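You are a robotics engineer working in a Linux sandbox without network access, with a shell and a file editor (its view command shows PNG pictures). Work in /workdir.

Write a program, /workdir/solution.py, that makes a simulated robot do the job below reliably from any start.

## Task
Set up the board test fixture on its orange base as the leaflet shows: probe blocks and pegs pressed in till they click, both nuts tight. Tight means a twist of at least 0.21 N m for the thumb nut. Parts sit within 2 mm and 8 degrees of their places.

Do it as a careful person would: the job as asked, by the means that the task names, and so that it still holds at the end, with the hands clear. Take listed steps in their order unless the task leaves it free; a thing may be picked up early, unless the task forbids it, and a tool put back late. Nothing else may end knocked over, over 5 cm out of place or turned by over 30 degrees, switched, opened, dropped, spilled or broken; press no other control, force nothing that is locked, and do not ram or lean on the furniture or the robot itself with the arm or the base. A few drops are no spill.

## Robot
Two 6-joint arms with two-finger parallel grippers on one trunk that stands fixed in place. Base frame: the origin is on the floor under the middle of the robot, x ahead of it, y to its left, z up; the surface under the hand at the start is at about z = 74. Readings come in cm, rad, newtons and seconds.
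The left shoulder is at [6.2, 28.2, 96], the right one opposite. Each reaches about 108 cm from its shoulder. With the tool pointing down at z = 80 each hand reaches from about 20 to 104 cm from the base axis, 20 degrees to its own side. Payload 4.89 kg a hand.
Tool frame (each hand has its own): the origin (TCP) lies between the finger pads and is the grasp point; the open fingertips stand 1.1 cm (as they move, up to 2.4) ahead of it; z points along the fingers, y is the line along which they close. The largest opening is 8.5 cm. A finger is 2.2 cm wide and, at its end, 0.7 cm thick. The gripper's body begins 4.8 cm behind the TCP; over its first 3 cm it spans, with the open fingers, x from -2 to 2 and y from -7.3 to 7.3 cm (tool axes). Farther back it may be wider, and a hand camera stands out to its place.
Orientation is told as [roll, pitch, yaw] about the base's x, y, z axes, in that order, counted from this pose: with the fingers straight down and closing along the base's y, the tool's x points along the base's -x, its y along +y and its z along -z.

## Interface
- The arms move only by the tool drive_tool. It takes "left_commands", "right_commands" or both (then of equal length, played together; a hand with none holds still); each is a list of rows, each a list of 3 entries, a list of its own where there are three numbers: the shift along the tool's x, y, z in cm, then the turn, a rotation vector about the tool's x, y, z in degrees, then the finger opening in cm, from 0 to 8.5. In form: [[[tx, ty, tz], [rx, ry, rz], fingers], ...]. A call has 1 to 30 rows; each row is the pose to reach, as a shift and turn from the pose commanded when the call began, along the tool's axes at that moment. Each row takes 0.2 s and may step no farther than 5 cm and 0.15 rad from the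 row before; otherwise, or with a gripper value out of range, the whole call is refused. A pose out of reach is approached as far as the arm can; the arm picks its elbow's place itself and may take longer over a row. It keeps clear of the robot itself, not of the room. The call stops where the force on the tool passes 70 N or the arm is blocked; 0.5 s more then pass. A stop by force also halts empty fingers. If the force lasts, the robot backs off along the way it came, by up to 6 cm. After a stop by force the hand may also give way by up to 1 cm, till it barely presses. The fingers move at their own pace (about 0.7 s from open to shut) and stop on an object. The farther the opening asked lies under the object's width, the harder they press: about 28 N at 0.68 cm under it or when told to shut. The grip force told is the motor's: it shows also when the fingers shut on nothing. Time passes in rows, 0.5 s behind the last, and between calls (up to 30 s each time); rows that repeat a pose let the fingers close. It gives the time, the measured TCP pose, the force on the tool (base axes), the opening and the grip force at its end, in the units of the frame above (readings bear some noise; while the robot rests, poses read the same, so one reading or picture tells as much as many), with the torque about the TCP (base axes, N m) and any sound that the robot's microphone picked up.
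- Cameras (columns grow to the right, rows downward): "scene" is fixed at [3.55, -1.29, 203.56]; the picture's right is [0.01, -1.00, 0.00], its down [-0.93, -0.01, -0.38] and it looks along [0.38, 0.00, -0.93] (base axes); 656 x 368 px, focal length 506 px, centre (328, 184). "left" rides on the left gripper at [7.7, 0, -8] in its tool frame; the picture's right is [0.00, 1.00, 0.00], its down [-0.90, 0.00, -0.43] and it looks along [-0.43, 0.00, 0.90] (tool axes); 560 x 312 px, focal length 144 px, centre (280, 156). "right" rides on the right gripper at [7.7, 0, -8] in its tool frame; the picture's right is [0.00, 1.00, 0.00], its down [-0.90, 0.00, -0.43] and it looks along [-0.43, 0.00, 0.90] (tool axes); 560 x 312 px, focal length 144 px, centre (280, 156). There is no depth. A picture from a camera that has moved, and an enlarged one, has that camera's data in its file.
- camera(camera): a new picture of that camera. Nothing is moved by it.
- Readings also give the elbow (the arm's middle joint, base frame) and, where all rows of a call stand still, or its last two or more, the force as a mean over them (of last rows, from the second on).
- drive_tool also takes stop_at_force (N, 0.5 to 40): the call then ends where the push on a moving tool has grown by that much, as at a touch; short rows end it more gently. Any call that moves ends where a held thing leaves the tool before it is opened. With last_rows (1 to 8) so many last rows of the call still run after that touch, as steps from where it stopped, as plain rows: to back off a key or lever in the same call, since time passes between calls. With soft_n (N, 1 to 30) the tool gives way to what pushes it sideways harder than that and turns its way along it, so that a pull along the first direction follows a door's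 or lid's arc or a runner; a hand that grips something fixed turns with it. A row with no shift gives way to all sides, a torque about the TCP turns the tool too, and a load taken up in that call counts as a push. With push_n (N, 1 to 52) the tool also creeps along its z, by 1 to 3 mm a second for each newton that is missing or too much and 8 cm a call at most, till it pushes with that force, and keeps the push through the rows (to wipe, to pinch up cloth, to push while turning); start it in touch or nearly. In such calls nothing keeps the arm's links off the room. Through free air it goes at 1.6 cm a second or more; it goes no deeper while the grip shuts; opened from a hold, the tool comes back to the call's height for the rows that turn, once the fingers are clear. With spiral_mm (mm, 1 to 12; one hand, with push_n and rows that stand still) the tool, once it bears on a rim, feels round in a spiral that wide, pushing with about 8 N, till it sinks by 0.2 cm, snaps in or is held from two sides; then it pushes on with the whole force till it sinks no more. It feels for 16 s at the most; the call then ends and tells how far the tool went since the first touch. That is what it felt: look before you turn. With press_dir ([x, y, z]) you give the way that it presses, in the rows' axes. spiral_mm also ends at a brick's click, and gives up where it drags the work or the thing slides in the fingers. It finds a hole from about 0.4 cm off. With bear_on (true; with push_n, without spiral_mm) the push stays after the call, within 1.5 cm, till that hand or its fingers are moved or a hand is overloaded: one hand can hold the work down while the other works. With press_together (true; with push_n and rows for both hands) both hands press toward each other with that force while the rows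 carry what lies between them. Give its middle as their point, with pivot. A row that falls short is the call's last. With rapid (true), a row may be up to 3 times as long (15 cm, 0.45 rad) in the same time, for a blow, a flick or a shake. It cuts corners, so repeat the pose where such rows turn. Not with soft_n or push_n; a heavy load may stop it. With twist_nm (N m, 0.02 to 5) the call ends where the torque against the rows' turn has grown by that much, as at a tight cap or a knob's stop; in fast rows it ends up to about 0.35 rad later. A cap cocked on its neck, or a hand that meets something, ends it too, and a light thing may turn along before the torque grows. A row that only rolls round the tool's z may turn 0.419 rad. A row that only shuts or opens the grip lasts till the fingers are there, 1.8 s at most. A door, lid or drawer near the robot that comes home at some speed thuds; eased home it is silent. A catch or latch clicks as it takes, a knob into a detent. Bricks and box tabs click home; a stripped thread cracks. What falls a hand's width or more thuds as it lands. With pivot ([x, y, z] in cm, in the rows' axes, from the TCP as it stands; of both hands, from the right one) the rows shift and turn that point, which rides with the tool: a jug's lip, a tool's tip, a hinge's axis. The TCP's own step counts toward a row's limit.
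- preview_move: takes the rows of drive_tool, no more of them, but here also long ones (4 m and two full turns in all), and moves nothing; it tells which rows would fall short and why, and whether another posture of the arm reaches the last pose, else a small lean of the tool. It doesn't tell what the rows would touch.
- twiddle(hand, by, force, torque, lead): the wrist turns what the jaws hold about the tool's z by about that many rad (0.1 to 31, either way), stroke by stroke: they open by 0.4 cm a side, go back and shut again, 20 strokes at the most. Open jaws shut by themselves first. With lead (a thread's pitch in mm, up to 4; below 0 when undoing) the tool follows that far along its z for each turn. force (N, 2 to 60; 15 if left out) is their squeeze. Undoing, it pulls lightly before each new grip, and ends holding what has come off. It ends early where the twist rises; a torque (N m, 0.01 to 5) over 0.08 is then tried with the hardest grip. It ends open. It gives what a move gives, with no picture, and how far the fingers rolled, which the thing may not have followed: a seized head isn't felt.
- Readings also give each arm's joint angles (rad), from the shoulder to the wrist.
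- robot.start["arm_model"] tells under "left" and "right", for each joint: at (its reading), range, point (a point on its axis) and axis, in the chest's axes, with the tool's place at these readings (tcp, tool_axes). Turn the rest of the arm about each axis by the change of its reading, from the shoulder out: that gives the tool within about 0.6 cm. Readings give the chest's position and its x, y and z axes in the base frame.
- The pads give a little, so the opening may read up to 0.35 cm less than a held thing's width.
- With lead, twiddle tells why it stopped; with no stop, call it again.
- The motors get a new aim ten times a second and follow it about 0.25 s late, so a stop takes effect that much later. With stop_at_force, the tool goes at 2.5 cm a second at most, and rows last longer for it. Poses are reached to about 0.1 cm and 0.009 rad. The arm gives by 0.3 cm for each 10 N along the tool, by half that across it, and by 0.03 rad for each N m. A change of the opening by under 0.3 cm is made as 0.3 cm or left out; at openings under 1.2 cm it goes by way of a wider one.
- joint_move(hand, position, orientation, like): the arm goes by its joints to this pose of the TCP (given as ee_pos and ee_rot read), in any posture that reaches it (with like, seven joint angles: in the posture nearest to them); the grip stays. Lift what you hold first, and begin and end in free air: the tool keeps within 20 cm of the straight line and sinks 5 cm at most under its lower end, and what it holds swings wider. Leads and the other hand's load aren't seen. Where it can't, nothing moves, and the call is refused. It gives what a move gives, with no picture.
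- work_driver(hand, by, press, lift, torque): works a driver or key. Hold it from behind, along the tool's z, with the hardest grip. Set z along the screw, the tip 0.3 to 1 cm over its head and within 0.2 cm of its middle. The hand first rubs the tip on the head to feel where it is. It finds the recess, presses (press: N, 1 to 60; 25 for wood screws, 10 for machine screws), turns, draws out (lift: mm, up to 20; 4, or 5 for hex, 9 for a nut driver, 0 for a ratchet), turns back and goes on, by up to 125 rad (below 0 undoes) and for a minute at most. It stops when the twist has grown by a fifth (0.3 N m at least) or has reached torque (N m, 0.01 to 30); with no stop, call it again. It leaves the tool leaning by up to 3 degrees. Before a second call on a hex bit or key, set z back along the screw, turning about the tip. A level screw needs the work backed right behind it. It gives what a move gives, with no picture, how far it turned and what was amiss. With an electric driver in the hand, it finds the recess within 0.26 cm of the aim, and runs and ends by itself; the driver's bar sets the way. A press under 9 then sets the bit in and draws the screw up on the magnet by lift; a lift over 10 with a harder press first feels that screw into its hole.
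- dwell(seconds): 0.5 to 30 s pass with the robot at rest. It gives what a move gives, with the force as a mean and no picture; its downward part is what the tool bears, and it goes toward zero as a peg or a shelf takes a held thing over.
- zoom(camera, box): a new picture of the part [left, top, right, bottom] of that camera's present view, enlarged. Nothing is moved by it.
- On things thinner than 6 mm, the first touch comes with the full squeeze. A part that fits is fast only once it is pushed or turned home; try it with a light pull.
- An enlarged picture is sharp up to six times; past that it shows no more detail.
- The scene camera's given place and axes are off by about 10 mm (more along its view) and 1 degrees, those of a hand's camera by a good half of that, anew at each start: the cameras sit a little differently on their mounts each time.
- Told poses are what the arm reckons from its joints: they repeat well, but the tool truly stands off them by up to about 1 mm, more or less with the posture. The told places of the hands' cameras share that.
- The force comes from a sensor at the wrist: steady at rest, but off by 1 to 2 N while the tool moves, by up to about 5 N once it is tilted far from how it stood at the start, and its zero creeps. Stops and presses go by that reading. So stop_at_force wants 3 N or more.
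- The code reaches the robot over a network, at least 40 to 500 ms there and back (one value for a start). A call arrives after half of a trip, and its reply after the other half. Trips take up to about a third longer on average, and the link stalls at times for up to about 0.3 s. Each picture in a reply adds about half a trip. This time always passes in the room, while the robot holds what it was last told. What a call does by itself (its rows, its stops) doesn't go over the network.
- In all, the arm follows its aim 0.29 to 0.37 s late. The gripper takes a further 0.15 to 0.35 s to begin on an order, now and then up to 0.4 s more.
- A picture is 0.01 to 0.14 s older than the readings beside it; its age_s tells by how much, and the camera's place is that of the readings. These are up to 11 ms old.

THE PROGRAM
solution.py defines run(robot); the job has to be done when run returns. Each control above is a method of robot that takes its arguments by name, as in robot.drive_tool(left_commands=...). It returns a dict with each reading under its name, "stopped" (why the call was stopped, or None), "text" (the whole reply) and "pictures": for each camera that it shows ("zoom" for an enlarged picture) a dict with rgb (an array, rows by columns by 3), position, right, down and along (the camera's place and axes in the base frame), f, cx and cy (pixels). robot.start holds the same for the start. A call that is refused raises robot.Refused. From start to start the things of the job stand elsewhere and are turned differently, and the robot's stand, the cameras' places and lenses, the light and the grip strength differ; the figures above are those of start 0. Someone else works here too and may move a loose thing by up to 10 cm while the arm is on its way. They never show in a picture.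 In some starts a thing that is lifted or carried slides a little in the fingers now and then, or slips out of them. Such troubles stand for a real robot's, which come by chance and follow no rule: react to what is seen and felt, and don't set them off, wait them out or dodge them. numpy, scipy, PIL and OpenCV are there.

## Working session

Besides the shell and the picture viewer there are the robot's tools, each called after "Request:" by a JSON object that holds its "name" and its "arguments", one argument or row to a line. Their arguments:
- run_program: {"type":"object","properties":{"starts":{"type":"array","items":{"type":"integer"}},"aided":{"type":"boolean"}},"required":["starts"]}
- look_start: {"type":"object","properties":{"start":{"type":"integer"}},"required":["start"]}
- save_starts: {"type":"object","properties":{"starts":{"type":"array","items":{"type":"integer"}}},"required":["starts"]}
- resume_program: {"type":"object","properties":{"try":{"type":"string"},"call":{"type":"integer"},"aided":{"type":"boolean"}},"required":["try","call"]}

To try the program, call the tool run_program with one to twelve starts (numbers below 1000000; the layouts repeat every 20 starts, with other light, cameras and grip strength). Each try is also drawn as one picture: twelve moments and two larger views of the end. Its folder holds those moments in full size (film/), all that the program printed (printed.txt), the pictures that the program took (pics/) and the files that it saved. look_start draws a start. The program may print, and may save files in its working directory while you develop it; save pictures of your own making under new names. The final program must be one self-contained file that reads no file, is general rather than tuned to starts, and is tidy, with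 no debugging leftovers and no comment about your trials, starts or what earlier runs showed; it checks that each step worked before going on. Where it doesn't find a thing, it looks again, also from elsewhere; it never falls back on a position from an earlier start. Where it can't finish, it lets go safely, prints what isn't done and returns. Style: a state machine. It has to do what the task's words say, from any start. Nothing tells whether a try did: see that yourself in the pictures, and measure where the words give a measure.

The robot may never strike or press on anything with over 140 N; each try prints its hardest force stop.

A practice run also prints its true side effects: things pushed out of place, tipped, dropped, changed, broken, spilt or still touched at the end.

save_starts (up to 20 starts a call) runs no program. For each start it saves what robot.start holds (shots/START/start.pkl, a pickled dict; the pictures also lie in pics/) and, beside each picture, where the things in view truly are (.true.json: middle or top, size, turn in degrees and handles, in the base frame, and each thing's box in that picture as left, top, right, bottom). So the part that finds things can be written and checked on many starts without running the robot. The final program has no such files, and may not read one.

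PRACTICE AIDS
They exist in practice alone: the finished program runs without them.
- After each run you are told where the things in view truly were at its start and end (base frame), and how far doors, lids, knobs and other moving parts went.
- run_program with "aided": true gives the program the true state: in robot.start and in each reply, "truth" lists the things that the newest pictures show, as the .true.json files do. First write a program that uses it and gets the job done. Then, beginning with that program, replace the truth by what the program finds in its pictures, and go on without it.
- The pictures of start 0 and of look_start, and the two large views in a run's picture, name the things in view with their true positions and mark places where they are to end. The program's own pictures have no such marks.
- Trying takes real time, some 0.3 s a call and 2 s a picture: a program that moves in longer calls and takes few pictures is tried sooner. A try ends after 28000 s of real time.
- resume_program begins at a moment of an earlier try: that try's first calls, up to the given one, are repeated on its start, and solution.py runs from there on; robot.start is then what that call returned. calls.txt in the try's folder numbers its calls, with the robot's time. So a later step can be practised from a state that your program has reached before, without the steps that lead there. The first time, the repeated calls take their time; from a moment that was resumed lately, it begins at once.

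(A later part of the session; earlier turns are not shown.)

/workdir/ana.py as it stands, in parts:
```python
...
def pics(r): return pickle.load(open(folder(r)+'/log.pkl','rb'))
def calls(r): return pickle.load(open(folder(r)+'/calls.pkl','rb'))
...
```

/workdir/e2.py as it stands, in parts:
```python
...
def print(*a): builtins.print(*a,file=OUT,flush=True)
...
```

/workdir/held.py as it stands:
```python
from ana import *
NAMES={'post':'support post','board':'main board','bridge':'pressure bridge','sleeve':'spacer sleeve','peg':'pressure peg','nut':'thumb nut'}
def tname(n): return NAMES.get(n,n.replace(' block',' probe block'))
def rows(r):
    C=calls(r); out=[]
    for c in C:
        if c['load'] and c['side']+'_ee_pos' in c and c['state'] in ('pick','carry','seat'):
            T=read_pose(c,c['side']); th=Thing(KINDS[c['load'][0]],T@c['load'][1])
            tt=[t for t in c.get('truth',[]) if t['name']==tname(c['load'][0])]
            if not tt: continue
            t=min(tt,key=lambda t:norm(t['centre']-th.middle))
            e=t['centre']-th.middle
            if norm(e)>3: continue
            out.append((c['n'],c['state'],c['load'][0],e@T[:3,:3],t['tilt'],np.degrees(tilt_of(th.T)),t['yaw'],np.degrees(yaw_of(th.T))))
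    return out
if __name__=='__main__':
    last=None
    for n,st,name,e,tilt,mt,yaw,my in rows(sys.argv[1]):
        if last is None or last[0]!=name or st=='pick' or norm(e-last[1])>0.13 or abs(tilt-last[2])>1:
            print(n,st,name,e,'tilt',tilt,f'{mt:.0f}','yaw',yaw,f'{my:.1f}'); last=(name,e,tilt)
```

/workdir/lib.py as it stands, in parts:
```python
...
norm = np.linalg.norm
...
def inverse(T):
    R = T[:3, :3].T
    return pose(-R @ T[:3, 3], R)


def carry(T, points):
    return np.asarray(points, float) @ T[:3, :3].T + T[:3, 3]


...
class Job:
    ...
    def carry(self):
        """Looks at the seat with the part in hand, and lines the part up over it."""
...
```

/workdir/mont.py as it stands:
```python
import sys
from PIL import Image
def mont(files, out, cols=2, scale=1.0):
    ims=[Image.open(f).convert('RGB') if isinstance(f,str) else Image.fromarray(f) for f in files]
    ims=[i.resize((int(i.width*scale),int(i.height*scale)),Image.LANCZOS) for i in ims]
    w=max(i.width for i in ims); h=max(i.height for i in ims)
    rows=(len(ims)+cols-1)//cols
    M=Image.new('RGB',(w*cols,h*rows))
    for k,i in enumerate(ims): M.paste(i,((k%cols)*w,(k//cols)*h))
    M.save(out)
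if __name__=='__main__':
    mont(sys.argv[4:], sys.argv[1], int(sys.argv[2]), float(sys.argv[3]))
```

Request:
{"name": "run_program", "arguments": {
  "starts": [40,43,44,46,51,54,55,57,41,45,59,49],
  "aided": true
}}

```text
start 40: the program ran to its end; ended at 1160 s after 516 calls; force stops 0; side effects: none; picture: runs/023_start40/film.png
truly, at the start (base frame, cm): fixture base middle [63.7, -2.0, 79.6], turned -90.0 degrees; support post middle [53.8, 20.5, 79.0], turned -90.0 degrees; support post middle [58.4, 20.5, 79.0], turned -90.0 degrees; support post middle [63.0, 20.5, 79.0], turned -90.0 degrees; support post middle [67.6, 20.5, 79.0], turned -90.0 degrees; main board middle [69.5, -24.6, 76.4], turned 158.0 degrees; pressure bridge middle [44.9, -2.3, 76.3], turned -87.0 degrees; spacer sleeve middle [77.4, -6.2, 76.6], turned -59.0 degrees; spacer sleeve middle [43.4, -24.1, 76.6], turned 101.0 degrees; blue probe block middle [53.8, 16.0, 78.7], turned -90.0 degrees; red probe block middle [58.4, 16.0, 78.7], turned -90.0 degrees; green probe block middle [63.0, 16.0, 78.7], turned -90.0 degrees; yellow probe block middle [67.6, 16.0, 78.7], turned -90.0 degrees; pressure peg middle [53.5, 9.5, 74.6], turned 61.0 degrees; pressure peg middle [47.1, 16.4, 74.6], turned 114.0 degrees; pressure peg middle [75.2, 20.0, 74.6], turned -150.0 degrees
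truly, at the end (base frame, cm): fixture base middle [63.7, -2.0, 79.6], turned -90.0 degrees; support post middle [65.8, -8.0, 78.2], turned -67.0 degrees; support post middle [65.8, 4.0, 78.2], turned -67.0 degrees; support post middle [61.6, 4.0, 78.2], turned -67.0 degrees; support post middle [61.6, -8.0, 78.2], turned -67.0 degrees; main board middle [63.6, -2.1, 80.7], turned -90.0 degrees; pressure bridge middle [44.9, -2.3, 76.3], turned -87.0 degrees; spacer sleeve middle [77.4, -6.2, 76.6], turned -59.0 degrees; spacer sleeve middle [43.4, -24.1, 76.6], turned 101.0 degrees; blue probe block middle [64.5, -3.1, 78.4], turned -88.0 degrees; red probe block middle [64.5, 1.3, 77.9], turned -90.0 degrees; green probe block middle [62.9, -5.3, 77.9], turned -90.0 degrees; yellow probe block middle [62.9, -0.9, 77.9], turned -90.0 degrees; pressure peg middle [53.5, 9.5, 74.6], turned 61.0 degrees; pressure peg middle [47.1, 16.4, 74.6], turned 114.0 degrees; pressure peg middle [75.2, 20.0, 74.6], turned -150.0 degrees
Not done: the board at [0. 0.] on the base.
Not done: the sleeve at [-9.2  0. ] on the base.
Not done: the sleeve at [9.2 0. ] on the base.
Not done: the bridge at [0. 0.] on the base.
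Not done: the nut at [-9.2  0. ] on the base.
Not done: the nut at [9.2 0. ] on the base.
Not done: the peg at [-4.  -1.6] on the base.
Not done: the peg at [-4.   1.6] on the base.
Not done: the peg at [ 4.  -1.6] on the base.
Not done: the peg at [4.  1.6] on the base.

start 43: the program ran to its end; ended at 1569 s after 952 calls; force stops 0; side effects: none; picture: runs/023_start43/film.png
truly, at the start (base frame, cm): fixture base middle [62.1, -6.2, 79.6], turned 178.0 degrees; support post middle [48.3, 21.2, 79.0], turned -100.0 degrees; support post middle [52.8, 20.4, 79.0], turned -100.0 degrees; support post middle [57.3, 19.6, 79.0], turned -100.0 degrees; main board middle [65.0, -33.9, 75.8], turned 145.0 degrees; pressure bridge middle [44.7, -3.6, 76.3], turned -95.0 degrees; spacer sleeve middle [44.0, -28.2, 77.4], turned 13.0 degrees; spacer sleeve middle [38.4, -2.6, 76.6], turned -179.0 degrees; blue probe block middle [42.9, 17.6, 78.7], turned -100.0 degrees; red probe block middle [47.5, 16.8, 78.7], turned -100.0 degrees; green probe block middle [52.0, 16.0, 78.7], turned -100.0 degrees; yellow probe block middle [56.5, 15.2, 78.7], turned -100.0 degrees; pressure peg middle [63.6, 35.6, 74.6], turned 168.0 degrees; pressure peg middle [56.2, 4.3, 74.6], turned 121.0 degrees; pressure peg middle [37.0, 5.5, 74.6], turned -155.0 degrees; pressure peg middle [62.9, 10.1, 74.6], turned 175.0 degrees
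truly, at the end (base frame, cm): fixture base middle [62.0, -6.2, 79.6], turned 178.0 degrees; support post middle [56.0, -8.1, 78.2], turned -113.0 degrees; support post middle [56.1, -3.9, 78.2], turned -107.0 degrees; support post middle [68.0, -8.5, 78.2], turned -115.0 degrees; support post middle [68.1, -4.3, 78.2], turned -69.0 degrees; main board middle [62.0, -6.2, 80.3], turned 178.0 degrees; pressure bridge middle [62.0, -6.2, 82.9], turned 178.0 degrees; spacer sleeve middle [52.9, -5.9, 79.8], turned -4.0 degrees; spacer sleeve middle [71.2, -6.5, 79.8], turned 178.0 degrees; blue probe block middle [60.9, -7.0, 77.9], turned 178.0 degrees; red probe block middle [65.3, -7.1, 77.9], turned 178.0 degrees; green probe block middle [58.8, -5.3, 77.9], turned 178.0 degrees; yellow probe block middle [63.2, -5.4, 77.9], turned 178.0 degrees; pressure peg middle [66.0, -7.9, 82.3], turned -149.0 degrees; pressure peg middle [58.1, -4.5, 82.3], turned -13.0 degrees; pressure peg middle [58.0, -7.7, 82.3], turned -14.0 degrees

start 44: the program ran to its end; ended at 1008 s after 525 calls; force stops 0; side effects: sw green lead b was pushed out of place; sw green lead a was pushed out of place; picture: runs/023_start44/film.png
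truly, at the start (base frame, cm): fixture base middle [68.7, -2.0, 79.6], turned -90.0 degrees; support post middle [65.5, 22.2, 79.0], turned -106.0 degrees; support post middle [69.9, 21.0, 79.0], turned -106.0 degrees; support post middle [74.3, 19.7, 79.0], turned -106.0 degrees; support post middle [78.7, 18.4, 79.0], turned -106.0 degrees; main board middle [74.0, -22.9, 76.5], turned 166.0 degrees; pressure bridge middle [53.5, -0.9, 76.3], turned -96.0 degrees; spacer sleeve middle [49.1, -25.5, 74.9], turned -89.0 degrees; spacer sleeve middle [46.2, -23.4, 76.6], turned 12.0 degrees; blue probe block middle [64.2, 17.9, 78.7], turned -106.0 degrees; red probe block middle [68.7, 16.6, 78.7], turned -106.0 degrees; green probe block middle [73.1, 15.4, 78.7], turned -106.0 degrees; yellow probe block middle [77.5, 14.1, 78.7], turned -106.0 degrees; pressure peg middle [46.2, -5.5, 74.6], turned -113.0 degrees; pressure peg middle [52.4, 27.6, 74.6], turned 34.0 degrees; pressure peg middle [79.0, -2.5, 74.6], turned 37.0 degrees
truly, at the end (base frame, cm): fixture base middle [68.7, -2.0, 79.6], turned -90.0 degrees; support post middle [66.6, 4.0, 78.2], turned -179.0 degrees; support post middle [72.4, 3.5, 77.8], turned 176.0 degrees; support post middle [70.8, 4.0, 78.2], turned -156.0 degrees; support post middle [76.1, 13.3, 78.6], turned 141.0 degrees; main board middle [74.0, -22.9, 76.5], turned 166.0 degrees; pressure bridge middle [53.5, -0.9, 76.3], turned -96.0 degrees; spacer sleeve middle [49.1, -25.5, 74.9], turned -89.0 degrees; spacer sleeve middle [46.2, -23.4, 76.6], turned 12.0 degrees; blue probe block middle [69.5, -3.1, 77.9], turned -90.0 degrees; red probe block middle [69.5, 1.3, 77.9], turned -89.0 degrees; green probe block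 middle [67.9, -5.3, 77.9], turned 90.0 degrees; yellow probe block middle [67.9, -0.9, 77.9], turned -90.0 degrees; pressure peg middle [46.2, -5.5, 74.6], turned -113.0 degrees; pressure peg middle [52.4, 27.6, 74.6], turned 34.0 degrees; pressure peg middle [79.0, -2.5, 74.6], turned 37.0 degrees

start 46: the program ran to its end; ended at 901 s after 544 calls; force stops 0; side effects: none; picture: runs/023_start46/film.png
truly, at the start (base frame, cm): fixture base middle [68.7, -7.0, 79.6], turned -90.0 degrees; support post middle [58.8, 15.5, 79.0], turned -90.0 degrees; support post middle [63.4, 15.5, 79.0], turned -90.0 degrees; support post middle [68.0, 15.5, 79.0], turned -90.0 degrees; support post middle [72.6, 15.5, 79.0], turned -90.0 degrees; main board middle [75.9, -24.5, 76.4], turned 13.0 degrees; pressure bridge middle [54.7, -5.6, 76.3], turned -90.0 degrees; spacer sleeve middle [54.4, -28.9, 77.4], turned 176.0 degrees; spacer sleeve middle [60.5, -38.2, 76.6], turned -178.0 degrees; blue probe block middle [58.8, 11.0, 78.7], turned -90.0 degrees; red probe block middle [63.4, 11.0, 78.7], turned -90.0 degrees; green probe block middle [68.0, 11.0, 78.7], turned -90.0 degrees; yellow probe block middle [72.6, 11.0, 78.7], turned -90.0 degrees; pressure peg middle [54.9, 24.8, 74.6], turned -18.0 degrees; pressure peg middle [81.0, -7.4, 74.6], turned -108.0 degrees; pressure peg middle [47.9, 5.7, 74.6], turned -118.0 degrees
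truly, at the end (base frame, cm): fixture base middle [68.7, -7.0, 79.6], turned -90.0 degrees; support post middle [66.6, -1.0, 78.2], turned 29.0 degrees; support post middle [70.8, -1.0, 78.2], turned -90.0 degrees; support post middle [74.6, 0.2, 77.9], turned 0.0 degrees; support post middle [59.3, -14.6, 74.7], turned -73.0 degrees; main board middle [75.9, -24.5, 76.4], turned 13.0 degrees; pressure bridge middle [54.6, -5.6, 76.3], turned -91.0 degrees; spacer sleeve middle [54.4, -28.9, 77.4], turned 176.0 degrees; spacer sleeve middle [60.5, -38.2, 76.6], turned -178.0 degrees; blue probe block middle [53.7, -1.4, 78.0], turned -87.0 degrees; red probe block middle [63.5, 11.0, 78.7], turned -90.0 degrees; green probe block middle [67.9, -10.3, 77.9], turned -90.0 degrees; yellow probe block middle [67.9, -5.9, 77.9], turned -90.0 degrees; pressure peg middle [54.9, 24.8, 74.6], turned -18.0 degrees; pressure peg middle [81.0, -7.4, 74.6], turned -108.0 degrees; pressure peg middle [47.9, 5.7, 74.6], turned -118.0 degrees

start 51: the program ran to its end; ended at 301 s after 160 calls; force stops 0; side effects: none; picture: runs/023_start51/film.png
truly, at the start (base frame, cm): fixture base middle [53.7, 8.0, 79.6], turned -90.0 degrees; support post middle [43.8, 30.5, 79.0], turned -90.0 degrees; support post middle [48.4, 30.5, 79.0], turned -90.0 degrees; support post middle [53.0, 30.5, 79.0], turned -90.0 degrees; support post middle [57.6, 30.5, 79.0], turned -90.0 degrees; main board middle [57.9, -17.5, 76.1], turned -101.0 degrees; pressure bridge middle [36.3, 3.9, 76.3], turned -94.0 degrees; spacer sleeve middle [33.7, -22.9, 76.6], turned 72.0 degrees; spacer sleeve middle [33.9, -13.6, 76.6], turned -10.0 degrees; blue probe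 block middle [43.8, 26.0, 78.7], turned -90.0 degrees; red probe block middle [48.4, 26.0, 78.7], turned -90.0 degrees; green probe block middle [53.0, 26.0, 78.7], turned -90.0 degrees; yellow probe block middle [57.6, 26.0, 78.7], turned -90.0 degrees; pressure peg middle [39.6, 40.9, 74.6], turned 165.0 degrees; pressure peg middle [65.9, 32.5, 74.6], turned 109.0 degrees; pressure peg middle [64.9, 14.8, 74.6], turned -19.0 degrees
truly, at the end (base frame, cm): fixture base middle [53.7, 8.0, 79.6], turned -90.0 degrees; support post middle [43.8, 30.5, 79.0], turned -90.0 degrees; support post middle [48.4, 30.5, 79.0], turned -90.0 degrees; support post middle [53.0, 30.5, 79.0], turned -90.0 degrees; support post middle [57.6, 30.5, 79.0], turned -90.0 degrees; main board middle [57.9, -17.5, 76.1], turned -101.0 degrees; pressure bridge middle [36.3, 3.9, 76.3], turned -94.0 degrees; spacer sleeve middle [33.7, -22.9, 76.6], turned 72.0 degrees; spacer sleeve middle [33.9, -13.6, 76.6], turned -10.0 degrees; blue probe block middle [44.5, 10.7, 75.2], turned -95.0 degrees; red probe block middle [54.5, 11.3, 77.9], turned -90.0 degrees; green probe block middle [53.0, 26.0, 78.7], turned -90.0 degrees; yellow probe block middle [52.9, 9.1, 77.9], turned -90.0 degrees; pressure peg middle [39.6, 40.9, 74.6], turned 165.0 degrees; pressure peg middle [65.9, 32.5, 74.6], turned 109.0 degrees; pressure peg middle [64.9, 14.8, 74.6], turned -19.0 degrees

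start 54: the program ran to its end; ended at 755 s after 468 calls; force stops 0; side effects: sw green lead b was pushed out of place; picture: runs/023_start54/film.png
truly, at the start (base frame, cm): fixture base middle [63.7, -2.0, 79.6], turned -90.0 degrees; support post middle [48.6, 19.8, 79.0], turned -84.0 degrees; support post middle [53.2, 20.2, 79.0], turned -84.0 degrees; support post middle [57.8, 20.7, 79.0], turned -84.0 degrees; support post middle [62.3, 21.1, 79.0], turned -84.0 degrees; main board middle [71.1, -23.2, 76.0], turned 4.0 degrees; pressure bridge middle [51.0, -2.7, 76.3], turned -78.0 degrees; spacer sleeve middle [54.3, -16.6, 76.6], turned -11.0 degrees; spacer sleeve middle [41.9, 3.0, 76.6], turned -145.0 degrees; blue probe block middle [49.0, 15.3, 78.7], turned -84.0 degrees; red probe block middle [53.6, 15.7, 78.7], turned -84.0 degrees; green probe block middle [58.2, 16.2, 78.7], turned -84.0 degrees; yellow probe block middle [62.8, 16.6, 78.7], turned -84.0 degrees; pressure peg middle [71.8, 17.8, 74.6], turned -170.0 degrees; pressure peg middle [69.7, 24.1, 74.6], turned 164.0 degrees; pressure peg middle [42.9, -1.1, 74.6], turned -12.0 degrees
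truly, at the end (base frame, cm): fixture base middle [63.7, -2.0, 79.6], turned -90.0 degrees; support post middle [65.8, 4.0, 78.2], turned -165.0 degrees; support post middle [61.6, -8.0, 78.2], turned -90.0 degrees; support post middle [58.5, 2.3, 77.9], turned 0.0 degrees; support post middle [61.6, 4.0, 78.2], turned -75.0 degrees; main board middle [71.1, -23.2, 76.0], turned 4.0 degrees; pressure bridge middle [51.0, -2.7, 76.3], turned -78.0 degrees; spacer sleeve middle [54.3, -16.6, 76.6], turned -11.0 degrees; spacer sleeve middle [41.9, 3.0, 76.6], turned -145.0 degrees; blue probe block middle [53.8, 7.9, 74.6], turned -1.0 degrees; red probe block middle [64.5, 1.3, 78.0], turned 90.0 degrees; green probe block middle [62.9, -5.3, 77.9], turned -90.0 degrees; yellow probe block middle [62.9, -0.9, 78.0], turned -90.0 degrees; pressure peg middle [71.8, 17.8, 74.6], turned -170.0 degrees; pressure peg middle [69.7, 24.1, 74.6], turned 164.0 degrees; pressure peg middle [42.9, -1.1, 74.6], turned -12.0 degrees

start 55: the program ran to its end; ended at 1451 s after 951 calls; force stops 0; side effects: none; picture: runs/023_start55/film.png
truly, at the start (base frame, cm): fixture base middle [66.1, 1.5, 79.6], turned -147.0 degrees; support post middle [52.4, 26.4, 79.0], turned -88.0 degrees; support post middle [57.0, 26.5, 79.0], turned -88.0 degrees; support post middle [61.5, 26.7, 79.0], turned -88.0 degrees; support post middle [66.1, 26.8, 79.0], turned -88.0 degrees; main board middle [72.4, -23.9, 76.2], turned 173.0 degrees; pressure bridge middle [49.2, 3.0, 76.3], turned -92.0 degrees; spacer sleeve middle [72.1, 17.9, 76.6], turned -126.0 degrees; spacer sleeve middle [44.1, -16.6, 76.6], turned 5.0 degrees; blue probe block middle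 [52.5, 21.9, 78.7], turned -88.0 degrees; red probe block middle [57.1, 22.0, 78.7], turned -88.0 degrees; green probe block middle [61.7, 22.2, 78.7], turned -88.0 degrees; yellow probe block middle [66.3, 22.3, 78.7], turned -88.0 degrees; pressure peg middle [40.9, 3.3, 74.5], turned 150.0 degrees; pressure peg middle [75.6, 39.8, 74.6], turned 119.0 degrees; pressure peg middle [42.6, 12.4, 74.6], turned -43.0 degrees
truly, at the end (base frame, cm): fixture base middle [66.1, 1.5, 79.6], turned -147.0 degrees; support post middle [62.2, -3.5, 78.2], turned -87.0 degrees; support post middle [59.9, 0.0, 78.2], turned -87.0 degrees; support post middle [70.0, 6.5, 78.2], turned 93.0 degrees; support post middle [72.3, 3.0, 78.2], turned -102.0 degrees; main board middle [66.1, 1.5, 80.3], turned -147.0 degrees; pressure bridge middle [66.1, 1.5, 82.9], turned -147.0 degrees; spacer sleeve middle [73.8, 6.5, 79.8], turned -141.0 degrees; spacer sleeve middle [58.4, -3.4, 79.8], turned 3.0 degrees; blue probe block middle [65.6, 0.2, 77.9], turned -147.0 degrees; red probe block middle [69.3, 2.6, 77.9], turned -147.0 degrees; green probe block middle [62.9, 0.4, 77.9], turned 33.0 degrees; yellow probe block middle [66.9, 15.8, 75.2], turned -100.0 degrees; pressure peg middle [68.6, 5.0, 82.3], turned 153.0 degrees; pressure peg middle [61.9, 0.7, 82.3], turned 132.0 degrees; pressure peg middle [63.6, -2.0, 82.3], turned -71.0 degrees

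start 57: the program ran to its end; ended at 266 s after 181 calls; force stops 0; side effects: none; picture: runs/023_start57/film.png
truly, at the start (base frame, cm): fixture base middle [56.6, 6.4, 79.6], turned -45.0 degrees; support post middle [41.6, 28.8, 79.0], turned -92.0 degrees; support post middle [46.2, 28.7, 79.0], turned -92.0 degrees; support post middle [50.8, 28.5, 79.0], turned -92.0 degrees; support post middle [55.4, 28.3, 79.0], turned -92.0 degrees; main board middle [55.1, -18.4, 76.5], turned -78.0 degrees; pressure bridge middle [36.6, 5.6, 76.3], turned -74.0 degrees; spacer sleeve middle [67.3, -11.2, 76.6], turned -67.0 degrees; spacer sleeve middle [62.2, -9.2, 76.6], turned -109.0 degrees; blue probe block middle [41.4, 24.3, 78.7], turned -92.0 degrees; red probe block middle [46.0, 24.2, 78.7], turned -92.0 degrees; green probe block middle [50.6, 24.0, 78.7], turned -92.0 degrees; yellow probe block middle [55.2, 23.8, 78.7], turned -92.0 degrees; pressure peg middle [63.7, 30.4, 74.6], turned 111.0 degrees; pressure peg middle [32.3, 30.6, 74.6], turned 67.0 degrees; pressure peg middle [35.0, 42.2, 74.6], turned 152.0 degrees
truly, at the end (base frame, cm): fixture base middle [56.6, 6.4, 79.6], turned -45.0 degrees; support post middle [41.6, 28.8, 79.0], turned -92.0 degrees; support post middle [46.2, 28.7, 79.0], turned -92.0 degrees; support post middle [50.8, 28.5, 79.0], turned -92.0 degrees; support post middle [55.4, 28.3, 79.0], turned -92.0 degrees; main board middle [55.1, -18.4, 76.5], turned -78.0 degrees; pressure bridge middle [36.6, 5.6, 76.3], turned -74.0 degrees; spacer sleeve middle [67.3, -11.2, 76.6], turned -67.0 degrees; spacer sleeve middle [62.2, -9.2, 76.6], turned -109.0 degrees; blue probe block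 middle [57.9, 6.2, 77.9], turned -45.0 degrees; red probe block middle [54.8, 9.3, 77.9], turned -45.0 degrees; green probe block middle [57.8, 2.9, 78.5], turned -44.0 degrees; yellow probe block middle [55.2, 6.6, 77.9], turned -44.0 degrees; pressure peg middle [63.7, 30.4, 74.6], turned 111.0 degrees; pressure peg middle [32.3, 30.6, 74.6], turned 67.0 degrees; pressure peg middle [35.0, 42.2, 74.6], turned 152.0 degrees

start 41: the program ran to its end; ended at 700 s after 436 calls; force stops 0; side effects: none; picture: runs/023_start41/film.png
truly, at the start (base frame, cm): fixture base middle [68.7, 3.0, 79.6], turned -90.0 degrees; support post middle [57.9, 25.7, 79.0], turned -88.0 degrees; support post middle [62.5, 25.9, 79.0], turned -88.0 degrees; support post middle [67.1, 26.0, 79.0], turned -88.0 degrees; support post middle [71.7, 26.2, 79.0], turned -88.0 degrees; main board middle [54.9, -31.4, 74.7], turned -177.0 degrees; pressure bridge middle [54.7, 2.0, 76.3], turned -91.0 degrees; spacer sleeve middle [79.9, -4.7, 76.6], turned 9.0 degrees; spacer sleeve middle [47.4, -8.4, 76.6], turned -162.0 degrees; blue probe block middle [58.1, 21.2, 78.7], turned -88.0 degrees; red probe block middle [62.7, 21.4, 78.7], turned -88.0 degrees; green probe block middle [67.3, 21.5, 78.7], turned -88.0 degrees; yellow probe block middle [71.9, 21.7, 78.7], turned -88.0 degrees; pressure peg middle [56.1, 15.4, 74.6], turned -172.0 degrees; pressure peg middle [65.8, 16.5, 74.6], turned -21.0 degrees; pressure peg middle [79.2, 11.3, 74.6], turned -115.0 degrees
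truly, at the end (base frame, cm): fixture base middle [68.7, 3.0, 79.6], turned -90.0 degrees; support post middle [66.6, 9.0, 78.2], turned -151.0 degrees; support post middle [57.8, 7.9, 74.7], turned 171.0 degrees; support post middle [70.2, 17.1, 74.7], turned 30.0 degrees; support post middle [70.8, 9.0, 78.2], turned -14.0 degrees; main board middle [54.9, -31.4, 74.7], turned -177.0 degrees; pressure bridge middle [54.7, 2.0, 76.3], turned -91.0 degrees; spacer sleeve middle [79.9, -4.7, 76.6], turned 9.0 degrees; spacer sleeve middle [47.4, -8.4, 76.6], turned -162.0 degrees; blue probe block middle [69.5, 1.9, 77.9], turned -90.0 degrees; red probe block middle [69.5, 6.3, 77.9], turned -90.0 degrees; green probe block middle [67.9, -0.3, 77.9], turned -90.0 degrees; yellow probe block middle [67.9, 4.1, 78.0], turned -90.0 degrees; pressure peg middle [56.1, 15.4, 74.6], turned -172.0 degrees; pressure peg middle [65.4, 14.7, 74.6], turned 128.0 degrees; pressure peg middle [79.2, 11.3, 74.6], turned -115.0 degrees

start 45: the program ran to its end; ended at 1068 s after 689 calls; force stops 0; side effects: sw yellow lead b was pushed out of place; sw green lead a was pushed out of place; picture: runs/023_start45/film.png
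truly, at the start (base frame, cm): fixture base middle [65.3, 4.9, 79.6], turned 92.0 degrees; support post middle [54.3, 27.0, 79.0], turned -89.0 degrees; support post middle [58.9, 27.1, 79.0], turned -89.0 degrees; support post middle [63.5, 27.2, 79.0], turned -89.0 degrees; support post middle [68.1, 27.3, 79.0], turned -89.0 degrees; main board middle [68.9, -28.2, 75.8], turned 150.0 degrees; pressure bridge middle [51.8, 3.9, 76.3], turned -96.0 degrees; spacer sleeve middle [43.5, -5.1, 76.6], turned -145.0 degrees; spacer sleeve middle [43.5, -11.9, 76.6], turned -24.0 degrees; blue probe block middle [54.4, 22.5, 78.7], turned -89.0 degrees; red probe block middle [59.0, 22.6, 78.7], turned -89.0 degrees; green probe block middle [63.6, 22.7, 78.7], turned -89.0 degrees; yellow probe block middle [68.2, 22.8, 78.7], turned -89.0 degrees; pressure peg middle [53.1, 17.9, 74.6], turned -177.0 degrees; pressure peg middle [44.9, 21.5, 74.6], turned 118.0 degrees; pressure peg middle [52.0, 38.1, 74.6], turned -35.0 degrees
truly, at the end (base frame, cm): fixture base middle [65.3, 4.9, 79.6], turned 92.0 degrees; support post middle [67.6, -1.0, 78.2], turned -151.0 degrees; support post middle [60.5, 1.2, 77.9], turned -176.0 degrees; support post middle [76.5, 1.9, 74.7], turned -43.0 degrees; support post middle [63.5, -1.2, 78.2], turned -88.0 degrees; main board middle [68.9, -28.2, 75.8], turned 150.0 degrees; pressure bridge middle [51.8, 3.9, 76.3], turned -96.0 degrees; spacer sleeve middle [43.5, -5.1, 76.6], turned -145.0 degrees; spacer sleeve middle [43.5, -11.9, 76.6], turned -24.0 degrees; blue probe block middle [57.7, 11.6, 74.6], turned -87.0 degrees; red probe block middle [43.9, 11.4, 74.6], turned -90.0 degrees; green probe block middle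 [66.0, 8.2, 77.9], turned -87.0 degrees; yellow probe block middle [66.1, 3.8, 77.9], turned -88.0 degrees; pressure peg middle [53.1, 17.9, 74.6], turned -177.0 degrees; pressure peg middle [44.9, 21.5, 74.6], turned 118.0 degrees; pressure peg middle [51.1, 40.5, 74.6], turned 55.0 degrees

start 59: the program ran to its end; ended at 621 s after 373 calls; force stops 0; side effects: none; picture: runs/023_start59/film.png
truly, at the start (base frame, cm): fixture base middle [65.9, -5.8, 79.6], turned 0.0 degrees; support post middle [53.8, 20.5, 79.0], turned -90.0 degrees; support post middle [58.4, 20.5, 79.0], turned -90.0 degrees; support post middle [63.0, 20.5, 79.0], turned -90.0 degrees; support post middle [67.6, 20.5, 79.0], turned -90.0 degrees; main board middle [66.3, -27.6, 76.5], turned -89.0 degrees; pressure bridge middle [47.4, -0.7, 76.3], turned -106.0 degrees; spacer sleeve middle [62.1, -31.7, 76.1], turned 92.0 degrees; spacer sleeve middle [48.1, -16.8, 76.6], turned 119.0 degrees; blue probe block middle [53.8, 16.0, 78.7], turned -90.0 degrees; red probe block middle [58.4, 16.0, 78.7], turned -90.0 degrees; green probe block middle [63.0, 16.0, 78.7], turned -90.0 degrees; yellow probe block middle [67.6, 16.0, 78.7], turned -90.0 degrees; pressure peg middle [58.5, 7.9, 74.6], turned 19.0 degrees; pressure peg middle [72.8, 15.2, 74.6], turned 76.0 degrees; pressure peg middle [45.7, 17.8, 74.6], turned 133.0 degrees
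truly, at the end (base frame, cm): fixture base middle [65.9, -5.8, 79.6], turned 0.0 degrees; support post middle [71.9, -3.7, 78.2], turned -90.0 degrees; support post middle [59.9, -3.7, 78.2], turned -105.0 degrees; support post middle [71.9, -7.9, 78.2], turned -90.0 degrees; support post middle [59.9, -7.9, 78.2], turned -89.0 degrees; main board middle [66.0, -5.8, 80.3], turned 0.0 degrees; pressure bridge middle [47.4, -0.7, 76.3], turned -106.0 degrees; spacer sleeve middle [62.2, -33.3, 74.9], turned 60.0 degrees; spacer sleeve middle [48.1, -16.8, 76.6], turned 119.0 degrees; blue probe block middle [67.0, -5.0, 77.9], turned -180.0 degrees; red probe block middle [62.6, -5.0, 77.9], turned 1.0 degrees; green probe block middle [69.2, -6.6, 77.9], turned -180.0 degrees; yellow probe block middle [64.8, -6.6, 77.9], turned 180.0 degrees; pressure peg middle [57.1, 4.9, 74.6], turned 73.0 degrees; pressure peg middle [72.8, 15.2, 74.6], turned 76.0 degrees; pressure peg middle [45.7, 17.8, 74.6], turned 133.0 degrees

start 49: the program ran to its end; ended at 683 s after 383 calls; force stops 0; side effects: sw green lead a was pushed out of place; picture: runs/023_start49/film.png
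truly, at the start (base frame, cm): fixture base middle [53.7, 3.0, 79.6], turned -90.0 degrees; support post middle [39.1, 23.2, 79.0], turned -89.0 degrees; support post middle [43.7, 23.3, 79.0], turned -89.0 degrees; support post middle [48.3, 23.4, 79.0], turned -89.0 degrees; support post middle [52.9, 23.4, 79.0], turned -89.0 degrees; main board middle [60.8, -18.8, 76.5], turned 46.0 degrees; pressure bridge middle [38.1, 3.5, 76.3], turned -90.0 degrees; spacer sleeve middle [44.6, -8.8, 76.6], turned -137.0 degrees; spacer sleeve middle [49.2, -29.1, 76.6], turned 110.0 degrees; blue probe block middle [39.1, 18.7, 78.7], turned -89.0 degrees; red probe block middle [43.7, 18.8, 78.7], turned -89.0 degrees; green probe block middle [48.3, 18.9, 78.7], turned -89.0 degrees; yellow probe block middle [52.9, 18.9, 78.7], turned -89.0 degrees; pressure peg middle [66.4, 7.1, 74.6], turned -154.0 degrees; pressure peg middle [53.4, 40.0, 74.6], turned -8.0 degrees; pressure peg middle [66.0, 27.5, 74.6], turned 125.0 degrees
truly, at the end (base frame, cm): fixture base middle [53.7, 3.0, 79.6], turned -90.0 degrees; support post middle [51.6, 9.0, 78.2], turned -153.0 degrees; support post middle [51.6, -3.0, 78.2], turned -112.0 degrees; support post middle [55.8, 9.0, 78.2], turned -90.0 degrees; support post middle [58.5, 5.3, 77.9], turned -159.0 degrees; main board middle [60.8, -18.8, 76.5], turned 46.0 degrees; pressure bridge middle [38.1, 3.5, 76.3], turned -90.0 degrees; spacer sleeve middle [44.6, -8.8, 76.6], turned -137.0 degrees; spacer sleeve middle [49.2, -29.1, 76.6], turned 110.0 degrees; blue probe block middle [54.5, 1.9, 77.9], turned -90.0 degrees; red probe block middle [54.5, 6.3, 77.9], turned -90.0 degrees; green probe block middle [52.9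, -0.3, 77.9], turned -90.0 degrees; yellow probe block middle [52.9, 4.1, 77.9], turned -90.0 degrees; pressure peg middle [66.4, 7.1, 74.6], turned -154.0 degrees; pressure peg middle [53.3, 39.7, 74.6], turned -89.0 degrees; pressure peg middle [66.0, 27.5, 74.6], turned 125.0 degrees
```

```bash
cd /workdir && cat > drops.sh <<'E'
for d in runs/$1_*; do echo "##### $d"; grep -E '^(!!|\$\$|END|Traceback)|Error' $d/log.txt | grep -v "dropped on purpose" | sed 's/; looking again.//; s/ *the commanded pose is now the measured one//; s/the held thing left the tool/LEFT/' | cut -c1-130 | uniq -c | sed 's/^ *1 //; s/^ *//' | head -${2:-40}; done
E
bash drops.sh 023
```

```text
##### runs/023_start40
$$ DROP blue block near [64.55 -3.01 88.81]
!! The blue block isn't in its place; looking for it.
4 !! No blue block is in sight
$$ GAVE UP blue block
!! seat: the board doesn't go into its place
!! The board isn't home yet.
!! The board isn't in its place; looking for it.
5 !! The board isn't home yet.
END left 10 clock 1159.9
##### runs/023_start41
$$ DROP yellow block near [72.59 13.44 92.45]
$$ DROP blue block near [60.37 13.25 92.48]
$$ DROP post near [66.68  8.99 85.62]
!! The post isn't in its place; looking for it.
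$$ DROP post near [63.66  1.14 92.45]
$$ DROP post near [66.49  7.71 92.4 ]
!! The post is not where it was seen
Traceback (most recent call last):
TypeError: can't multiply sequence by non-int of type 'numpy.bool'
##### runs/023_start43
$$ DROP red block near [56.51  6.94 92.39]
$$ DROP blue block near [58.38  3.97 92.36]
$$ DROP green block near [59.8   5.03 92.25]
$$ DROP post near [68.27 -4.24 82.33]
$$ DROP post near [68.08 -8.39 82.35]
$$ DROP post near [56.01 -8.03 82.32]
$$ DROP sleeve near [ 50.56 -22.41  92.23]
$$ DROP nut near [71.29 -6.34 88.57]
!! The nut isn't in its place; looking for it.
2 !! No nut is within reach
$$ DROP nut near [66.98 -4.46 92.28]
$$ DROP peg near [50.21  2.83 92.33]
$$ DROP peg near [67.   -8.19 92.36]
$$ DROP peg near [66.37  6.99 92.29]
$$ DROP peg near [66.86 -3.09 92.4 ]
END left 0 clock 1568.7
##### runs/023_start44
$$ DROP green block near [73.47  7.63 92.44]
!! No green block is in sight
$$ DROP post near [74.32 15.28 92.45]
$$ DROP post near [73.08  0.23 92.41]
$$ DROP post near [75.73  5.19 92.49]
!! seat: the post doesn't go into its place
!! No post is within reach
!! carry: the post is no longer in the fingers
!! The post is not where it was seen
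Traceback (most recent call last):
TypeError: can't multiply sequence by non-int of type 'numpy.bool'
##### runs/023_start45
$$ DROP red block near [60.36  2.86 92.38]
4 !! No red block is in sight
$$ GAVE UP red block
$$ DROP yellow block near [68.2  22.78 92.43]
$$ DROP blue block near [60.15  6.49 92.42]
5 !! No blue block is within reach
$$ GAVE UP blue block
$$ DROP post near [70.65  4.74 92.36]
$$ DROP post near [60.22  2.8  92.33]
!! seat: the post doesn't go into its place
!! The post is not where it was seen
Traceback (most recent call last):
TypeError: can't multiply sequence by non-int of type 'numpy.bool'
##### runs/023_start46
$$ DROP red block near [63.8  -8.88 92.28]
!! locate: there is no place to look from
4 !! survey: the right arm fell short of its aim
$$ GAVE UP red block
$$ DROP blue block near [63.81 -5.45 92.25]
2 !! No blue block is in sight
!! pick: the fingers missed the blue block
2 !! No blue block is in sight
$$ GAVE UP blue block
$$ DROP post near [70.05  7.88 92.35]
$$ DROP post near [73.08 -4.05 92.34]
$$ DROP post near [ 66.62 -13.01  89.06]
!! The post isn't in its place; looking for it.
!! No post is within reach
!! The post is not where it was seen
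Traceback (most recent call last):
TypeError: can't multiply sequence by non-int of type 'numpy.bool'
##### runs/023_start49
$$ DROP yellow block near [52.87  4.05 88.77]
!! The yellow block isn't in its place; looking for it.
$$ DROP post near [59.08  2.53 92.49]
!! carry: the left arm was stopped: stopped in row 6 (left hand): LEFT;
!! No post is within reach
!! pick: the fingers missed the post
!! The post is not where it was seen
Traceback (most recent call last):
TypeError: can't multiply sequence by non-int of type 'numpy.bool'
##### runs/023_start51
$$ DROP blue block near [48.5   6.19 92.35]
!! The blue block is not where it was seen
Traceback (most recent call last):
TypeError: can't multiply sequence by non-int of type 'numpy.bool'
##### runs/023_start54
$$ DROP red block near [58.73 -3.9  92.4 ]
!! No red block is in sight
$$ DROP blue block near [58.79 -0.22 92.37]
5 !! No blue block is within reach
$$ GAVE UP blue block
$$ DROP post near [58.56  0.33 92.39]
$$ DROP post near [61.64 -8.09 82.26]
!! The post is not where it was seen
Traceback (most recent call last):
TypeError: can't multiply sequence by non-int of type 'numpy.bool'
##### runs/023_start55
$$ DROP yellow block near [64.13 13.53 92.34]
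!! pick: the fingers met something on their way to the yellow block
!! No yellow block is in sight
3 !! pick: the fingers missed the yellow block
$$ GAVE UP yellow block
$$ DROP green block near [62.96  0.4  81.62]
!! The green block isn't in its place; looking for it.
$$ DROP sleeve near [73.97  6.49 90.99]
$$ DROP nut near [53.52  0.67 92.32]
$$ DROP nut near [61.24 -0.46 92.37]
$$ DROP peg near [51.32 30.45 92.42]
!! carry: the left arm was stopped: stopped in row 7 (left hand): LEFT;
$$ DROP peg near [62.38 -2.33 92.33]
!! The peg isn't in its place; looking for it.
!! The peg isn't home yet.
END left 0 clock 1450.8
##### runs/023_start57
$$ DROP green block near [58.28  3.6  81.69]
!! The green block isn't in its place; looking for it.
!! The green block is not where it was seen
Traceback (most recent call last):
TypeError: can't multiply sequence by non-int of type 'numpy.bool'
##### runs/023_start59
$$ DROP red block near [60.75 11.87 92.4 ]
$$ DROP green block near [67.65 -0.83 92.36]
!! The sleeve is not where it was seen
Traceback (most recent call last):
TypeError: can't multiply sequence by non-int of type 'numpy.bool'
```

```bash
cd /workdir && tail -12 runs/023_start59/log.txt | cut -c1-220; cat > t58.py <<'E'
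# where each dropped thing came to rest (truth), in the base's frame
from ana import *
from held import tname
import re
for d in sorted(glob.glob(f'runs/{sys.argv[1]}_*')):
    r=d.split('/')[1].lstrip('0').replace('start',''); C=calls(r); L=pics(r)
    lines=open(d+'/log.txt').read().split('\n'); n=0
    for l in lines:
        m=re.match(r'\s+#(\d+)',l)
        if m: n=int(m.group(1))
        if l.startswith('$$ DROP') or (l.startswith('!!') and 'left the tool' in l):
            c0=[c for c in C if c['n']<=n and c['load'] and c.get('truth')][-1]
            name=c0['load'][0]
            before=[t for c in C if c['n']==n-1 for t in c.get('truth',[]) if t['name']==tname(name)]
            after=[c for c in C if c['n']>=n+4 and c.get('truth')][0]
            base=[p['base'] for p in L if p['n']<=n and p['base'] is not None][-1]
            tcp=np.array([c for c in C if c['n']==n][0][c0['side']+'_ee_pos'])
            cand=[t for t in after['truth'] if t['name']==tname(name) and all(norm(np.array(t['centre'])-b['centre'])>0.3 for b in before)]
            print(r,n,name,'tcp',carry(inverse(base),tcp).round(1),'->',[(carry(inverse(base),t['centre']).round(1).tolist(),t['centre'].tolist() if hasattr(t['centre'],'tolist') else t['centre'],t['tilt']) for t in cand])
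E
python t58.py 023
```

```text
  File "solution.py", line 2009, in g
    r = f(self, *a, **k)
  File "solution.py", line 1028, in take_stock
    self.accept([thing for kind, count in counts.items() if count and kind not in large
    ~~~~~~~~~~~^^^^^^^^^^^^^^^^^^^^^^^^^^^^^^^^^^^^^^^^^^^^^^^^^^^^^^^^^^^^^^^^^^^^^^^^
                 for thing in self.candidates(views, kind, count, ground)], counts)
                 ^^^^^^^^^^^^^^^^^^^^^^^^^^^^^^^^^^^^^^^^^^^^^^^^^^^^^^^^^^^^^^^^^^
  File "solution.py", line 954, in accept
    if clearance(thing.balls(1), self.solids() + (self.rests + self.clutter) * (thing.score < 0.36)) > -0.45:
                                                 ~~~~~~~~~~~~~~~~~~~~~~~~~~~~^~~~~~~~~~~~~~~~~~~~~~
TypeError: can't multiply sequence by non-int of type 'numpy.bool'

23_40 119 blue block tcp [ 1.   0.8 11.6] -> [([1.1, 1.3, 1.2], [65.0, -3.1, 78.4], 30)]
23_41 79 yellow block tcp [-10.4   3.9  15.2] -> [([-18.6, 3.1, 1.5], [71.8, 21.6, 78.7], 0)]
23_41 140 blue block tcp [-10.3  -8.3  15.3] -> [([-13.3, -23.6, -2.6], [45.1, 16.3, 74.6], 90)]
23_41 242 post tcp [-6.  -2.1  8.4] -> [([-3.5, -3.6, 0.7], [65.2, 6.5, 77.9], 90)]
23_41 301 post tcp [ 1.9 -5.  15.2] -> [([-4.9, -10.9, -2.5], [57.8, 7.9, 74.7], 90), ([-0.6, -8.2, -2.5], [60.5, 3.6, 74.7], 90)]
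23_41 383 post tcp [-4.7 -2.2 15.2] -> [([-14.1, 1.5, -2.5], [70.2, 17.1, 74.7], 90)]
23_43 58 red block tcp [  6.1 -12.9  15.2] -> [([8.6, -15.2, -1.5], [54.0, 9.3, 75.7], 0)]
23_43 143 blue block tcp [  4.1 -10.   15.2] -> [([6.6, -12.2, -1.5], [55.9, 6.3, 75.7], 0)]
23_43 204 green block tcp [  2.7 -11.1  15. ] -> [([6.5, -11.6, -2.6], [56.0, 5.7, 74.6], 90)]
23_43 275 post tcp [-6.1 -2.1  5.1] -> [([-6.0, -2.0, 1.0], [68.2, -4.3, 78.2], 0)]
23_43 292 post tcp [-6.   2.   5.1] -> [([-6.0, 2.2, 1.0], [68.0, -8.5, 78.2], 0)]
23_43 327 post tcp [6.  2.1 5.1] -> [([6.1, 2.2, 1.0], [56.0, -8.1, 78.2], 0)]
23_43 384 sleeve tcp [11.  16.6 15. ] -> [([17.3, 22.7, 0.2], [44.1, -28.3, 77.4], 0)]
23_43 472 nut tcp [-9.2 -0.2 11.4] -> []
23_43 580 nut tcp [-4.9 -1.8 15.1] -> []
23_43 642 peg tcp [12.1 -8.5 15.1] -> [([13.0, -11.4, -2.6], [49.4, 5.7, 74.6], 83)]
23_43 719 peg tcp [-5.   1.9 15.2] -> [([-3.6, -10.2, -2.6], [66.0, 3.9, 74.6], 83)]
23_43 801 peg tcp [ -3.8 -13.5  15.1] -> [([-2.2, -19.5, -2.6], [65.0, 13.0, 74.6], 83)]
23_43 882 peg tcp [-4.7 -3.2 15.2] -> [([-4.9, -9.0, -2.6], [67.3, 2.7, 74.6], 83)]
23_44 118 green block tcp [-9.6  4.7 15.2] -> [([-20.1, 2.0, 1.4], [70.7, 18.1, 78.6], 90)]
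23_44 219 post tcp [-17.2   5.6  15.2] -> [([-21.7, 5.6, 1.8], [74.3, 19.7, 79.0], 0)]
23_44 275 post tcp [-2.3  4.3 15.2] -> [([-5.6, 3.1, 0.7], [71.9, 3.6, 77.9], 90)]
23_44 336 post tcp [-7.2  7.  15.3] -> [([-15.4, 7.3, 1.5], [76.0, 13.4, 78.7], 90)]
23_45 58 red block tcp [-1.9  5.  15.2] -> [([1.6, 5.2, 0.6], [60.0, 6.3, 77.8], 90)]
23_45 257 yellow block tcp [17.8 -3.7 15.2] -> [([17.8, -3.7, 1.5], [68.2, 22.8, 78.7], 0)]
23_45 312 blue block tcp [ 1.8  5.  15.2] -> [([7.0, 7.3, -2.6], [57.7, 11.6, 74.6], 90)]
23_45 468 post tcp [-0.4 -5.4 15.2] -> [([-3.5, -11.1, -2.5], [76.5, 1.9, 74.7], 90)]
23_45 541 post tcp [-1.9  5.1 15.1] -> [([-3.5, 4.9, 0.7], [60.5, 1.2, 77.9], 90)]
23_46 59 red block tcp [ 1.8 -5.  15.1] -> [([5.8, -4.2, 0.6], [64.6, -12.9, 77.8], 90)]
23_46 171 blue block tcp [-1.7 -5.  15. ] -> [([-5.7, -14.9, 0.8], [53.9, -1.4, 78.0], 90)]
23_46 337 post tcp [-14.9   1.2  15.1] -> [([-22.5, -0.8, 1.8], [68.0, 15.5, 79.0], 0)]
23_46 398 post tcp [-2.9  4.3 15.1] -> [([-7.2, 5.8, 0.7], [74.6, 0.2, 77.9], 90)]
23_46 462 post tcp [ 6.  -2.2 11.9] -> [([7.6, -9.5, -2.5], [59.3, -14.6, 74.7], 90)]
23_49 79 yellow block tcp [-1.1 -0.8 11.6] -> [([-1.6, -0.0, 1.7], [53.7, 4.6, 78.9], 0)]
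23_49 188 post tcp [ 0.4  5.3 15.3] -> [([-2.3, 4.8, 0.7], [58.5, 5.3, 77.9], 90)]
23_49 270 post tcp [ 6.1 -2.   5.5] -> [([6.0, -2.1, 1.0], [51.6, -3.0, 78.2], 0)]
23_51 101 blue block tcp [ 1.9 -5.2 15.1] -> [([-2.7, -9.2, -2.0], [44.5, 10.7, 75.2], 90)]
23_54 59 red block tcp [ 1.8 -5.  15.2] -> [([5.5, -4.7, 0.6], [59.1, -7.6, 77.8], 90)]
23_54 194 blue block tcp [-1.9 -4.9 15.2] -> [([-10.0, -9.9, -2.6], [53.8, 7.9, 74.6], 90)]
23_54 361 post tcp [-2.4 -5.2 15.2] -> [([-4.3, -5.2, 0.7], [58.5, 2.3, 77.9], 90)]
23_54 422 post tcp [ 6.  -2.1  5.1] -> [([6.0, -2.1, 1.0], [61.6, -8.0, 78.2], 0)]
23_55 78 yellow block tcp [ -4.8 -11.2  15.1] -> [([-8.5, -11.3, -2.0], [67.2, 15.6, 75.2], 90)]
23_55 289 green block tcp [ 3.3 -0.8  4.4] -> [([5.9, -1.5, 0.6], [60.4, -0.4, 77.8], 90)]
23_55 480 sleeve tcp [-9.3  0.1 13.8] -> [([-9.1, 0.1, 2.6], [73.8, 6.4, 79.8], 0)]
23_55 538 nut tcp [11.1 -6.1 15.1] -> []
23_55 615 nut tcp [ 5.2 -1.  15.2] -> []
23_55 721 peg tcp [ -3.3 -32.3  15.2] -> []
23_55 799 peg tcp [-21.3 -18.1  15.3] -> [([-23.8, -21.9, -2.6], [74.1, 32.8, 74.6], 83)]
23_55 867 peg tcp [ 5.2  1.1 15.1] -> [([-6.6, -12.6, -2.6], [64.8, 15.6, 74.6], 83)]
23_57 117 green block tcp [ 3.2 -0.8  4.5] -> [([3.4, -1.6, 1.3], [57.8, 2.9, 78.5], 38)]
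23_59 58 red block tcp [-5.2 17.7 15.2] -> [([-8.0, 15.3, -2.6], [57.9, 9.5, 74.6], 90)]
23_59 173 green block tcp [ 1.7  5.  15.2] -> [([7.2, 13.4, -2.6], [73.1, 7.6, 74.6], 90)]
```

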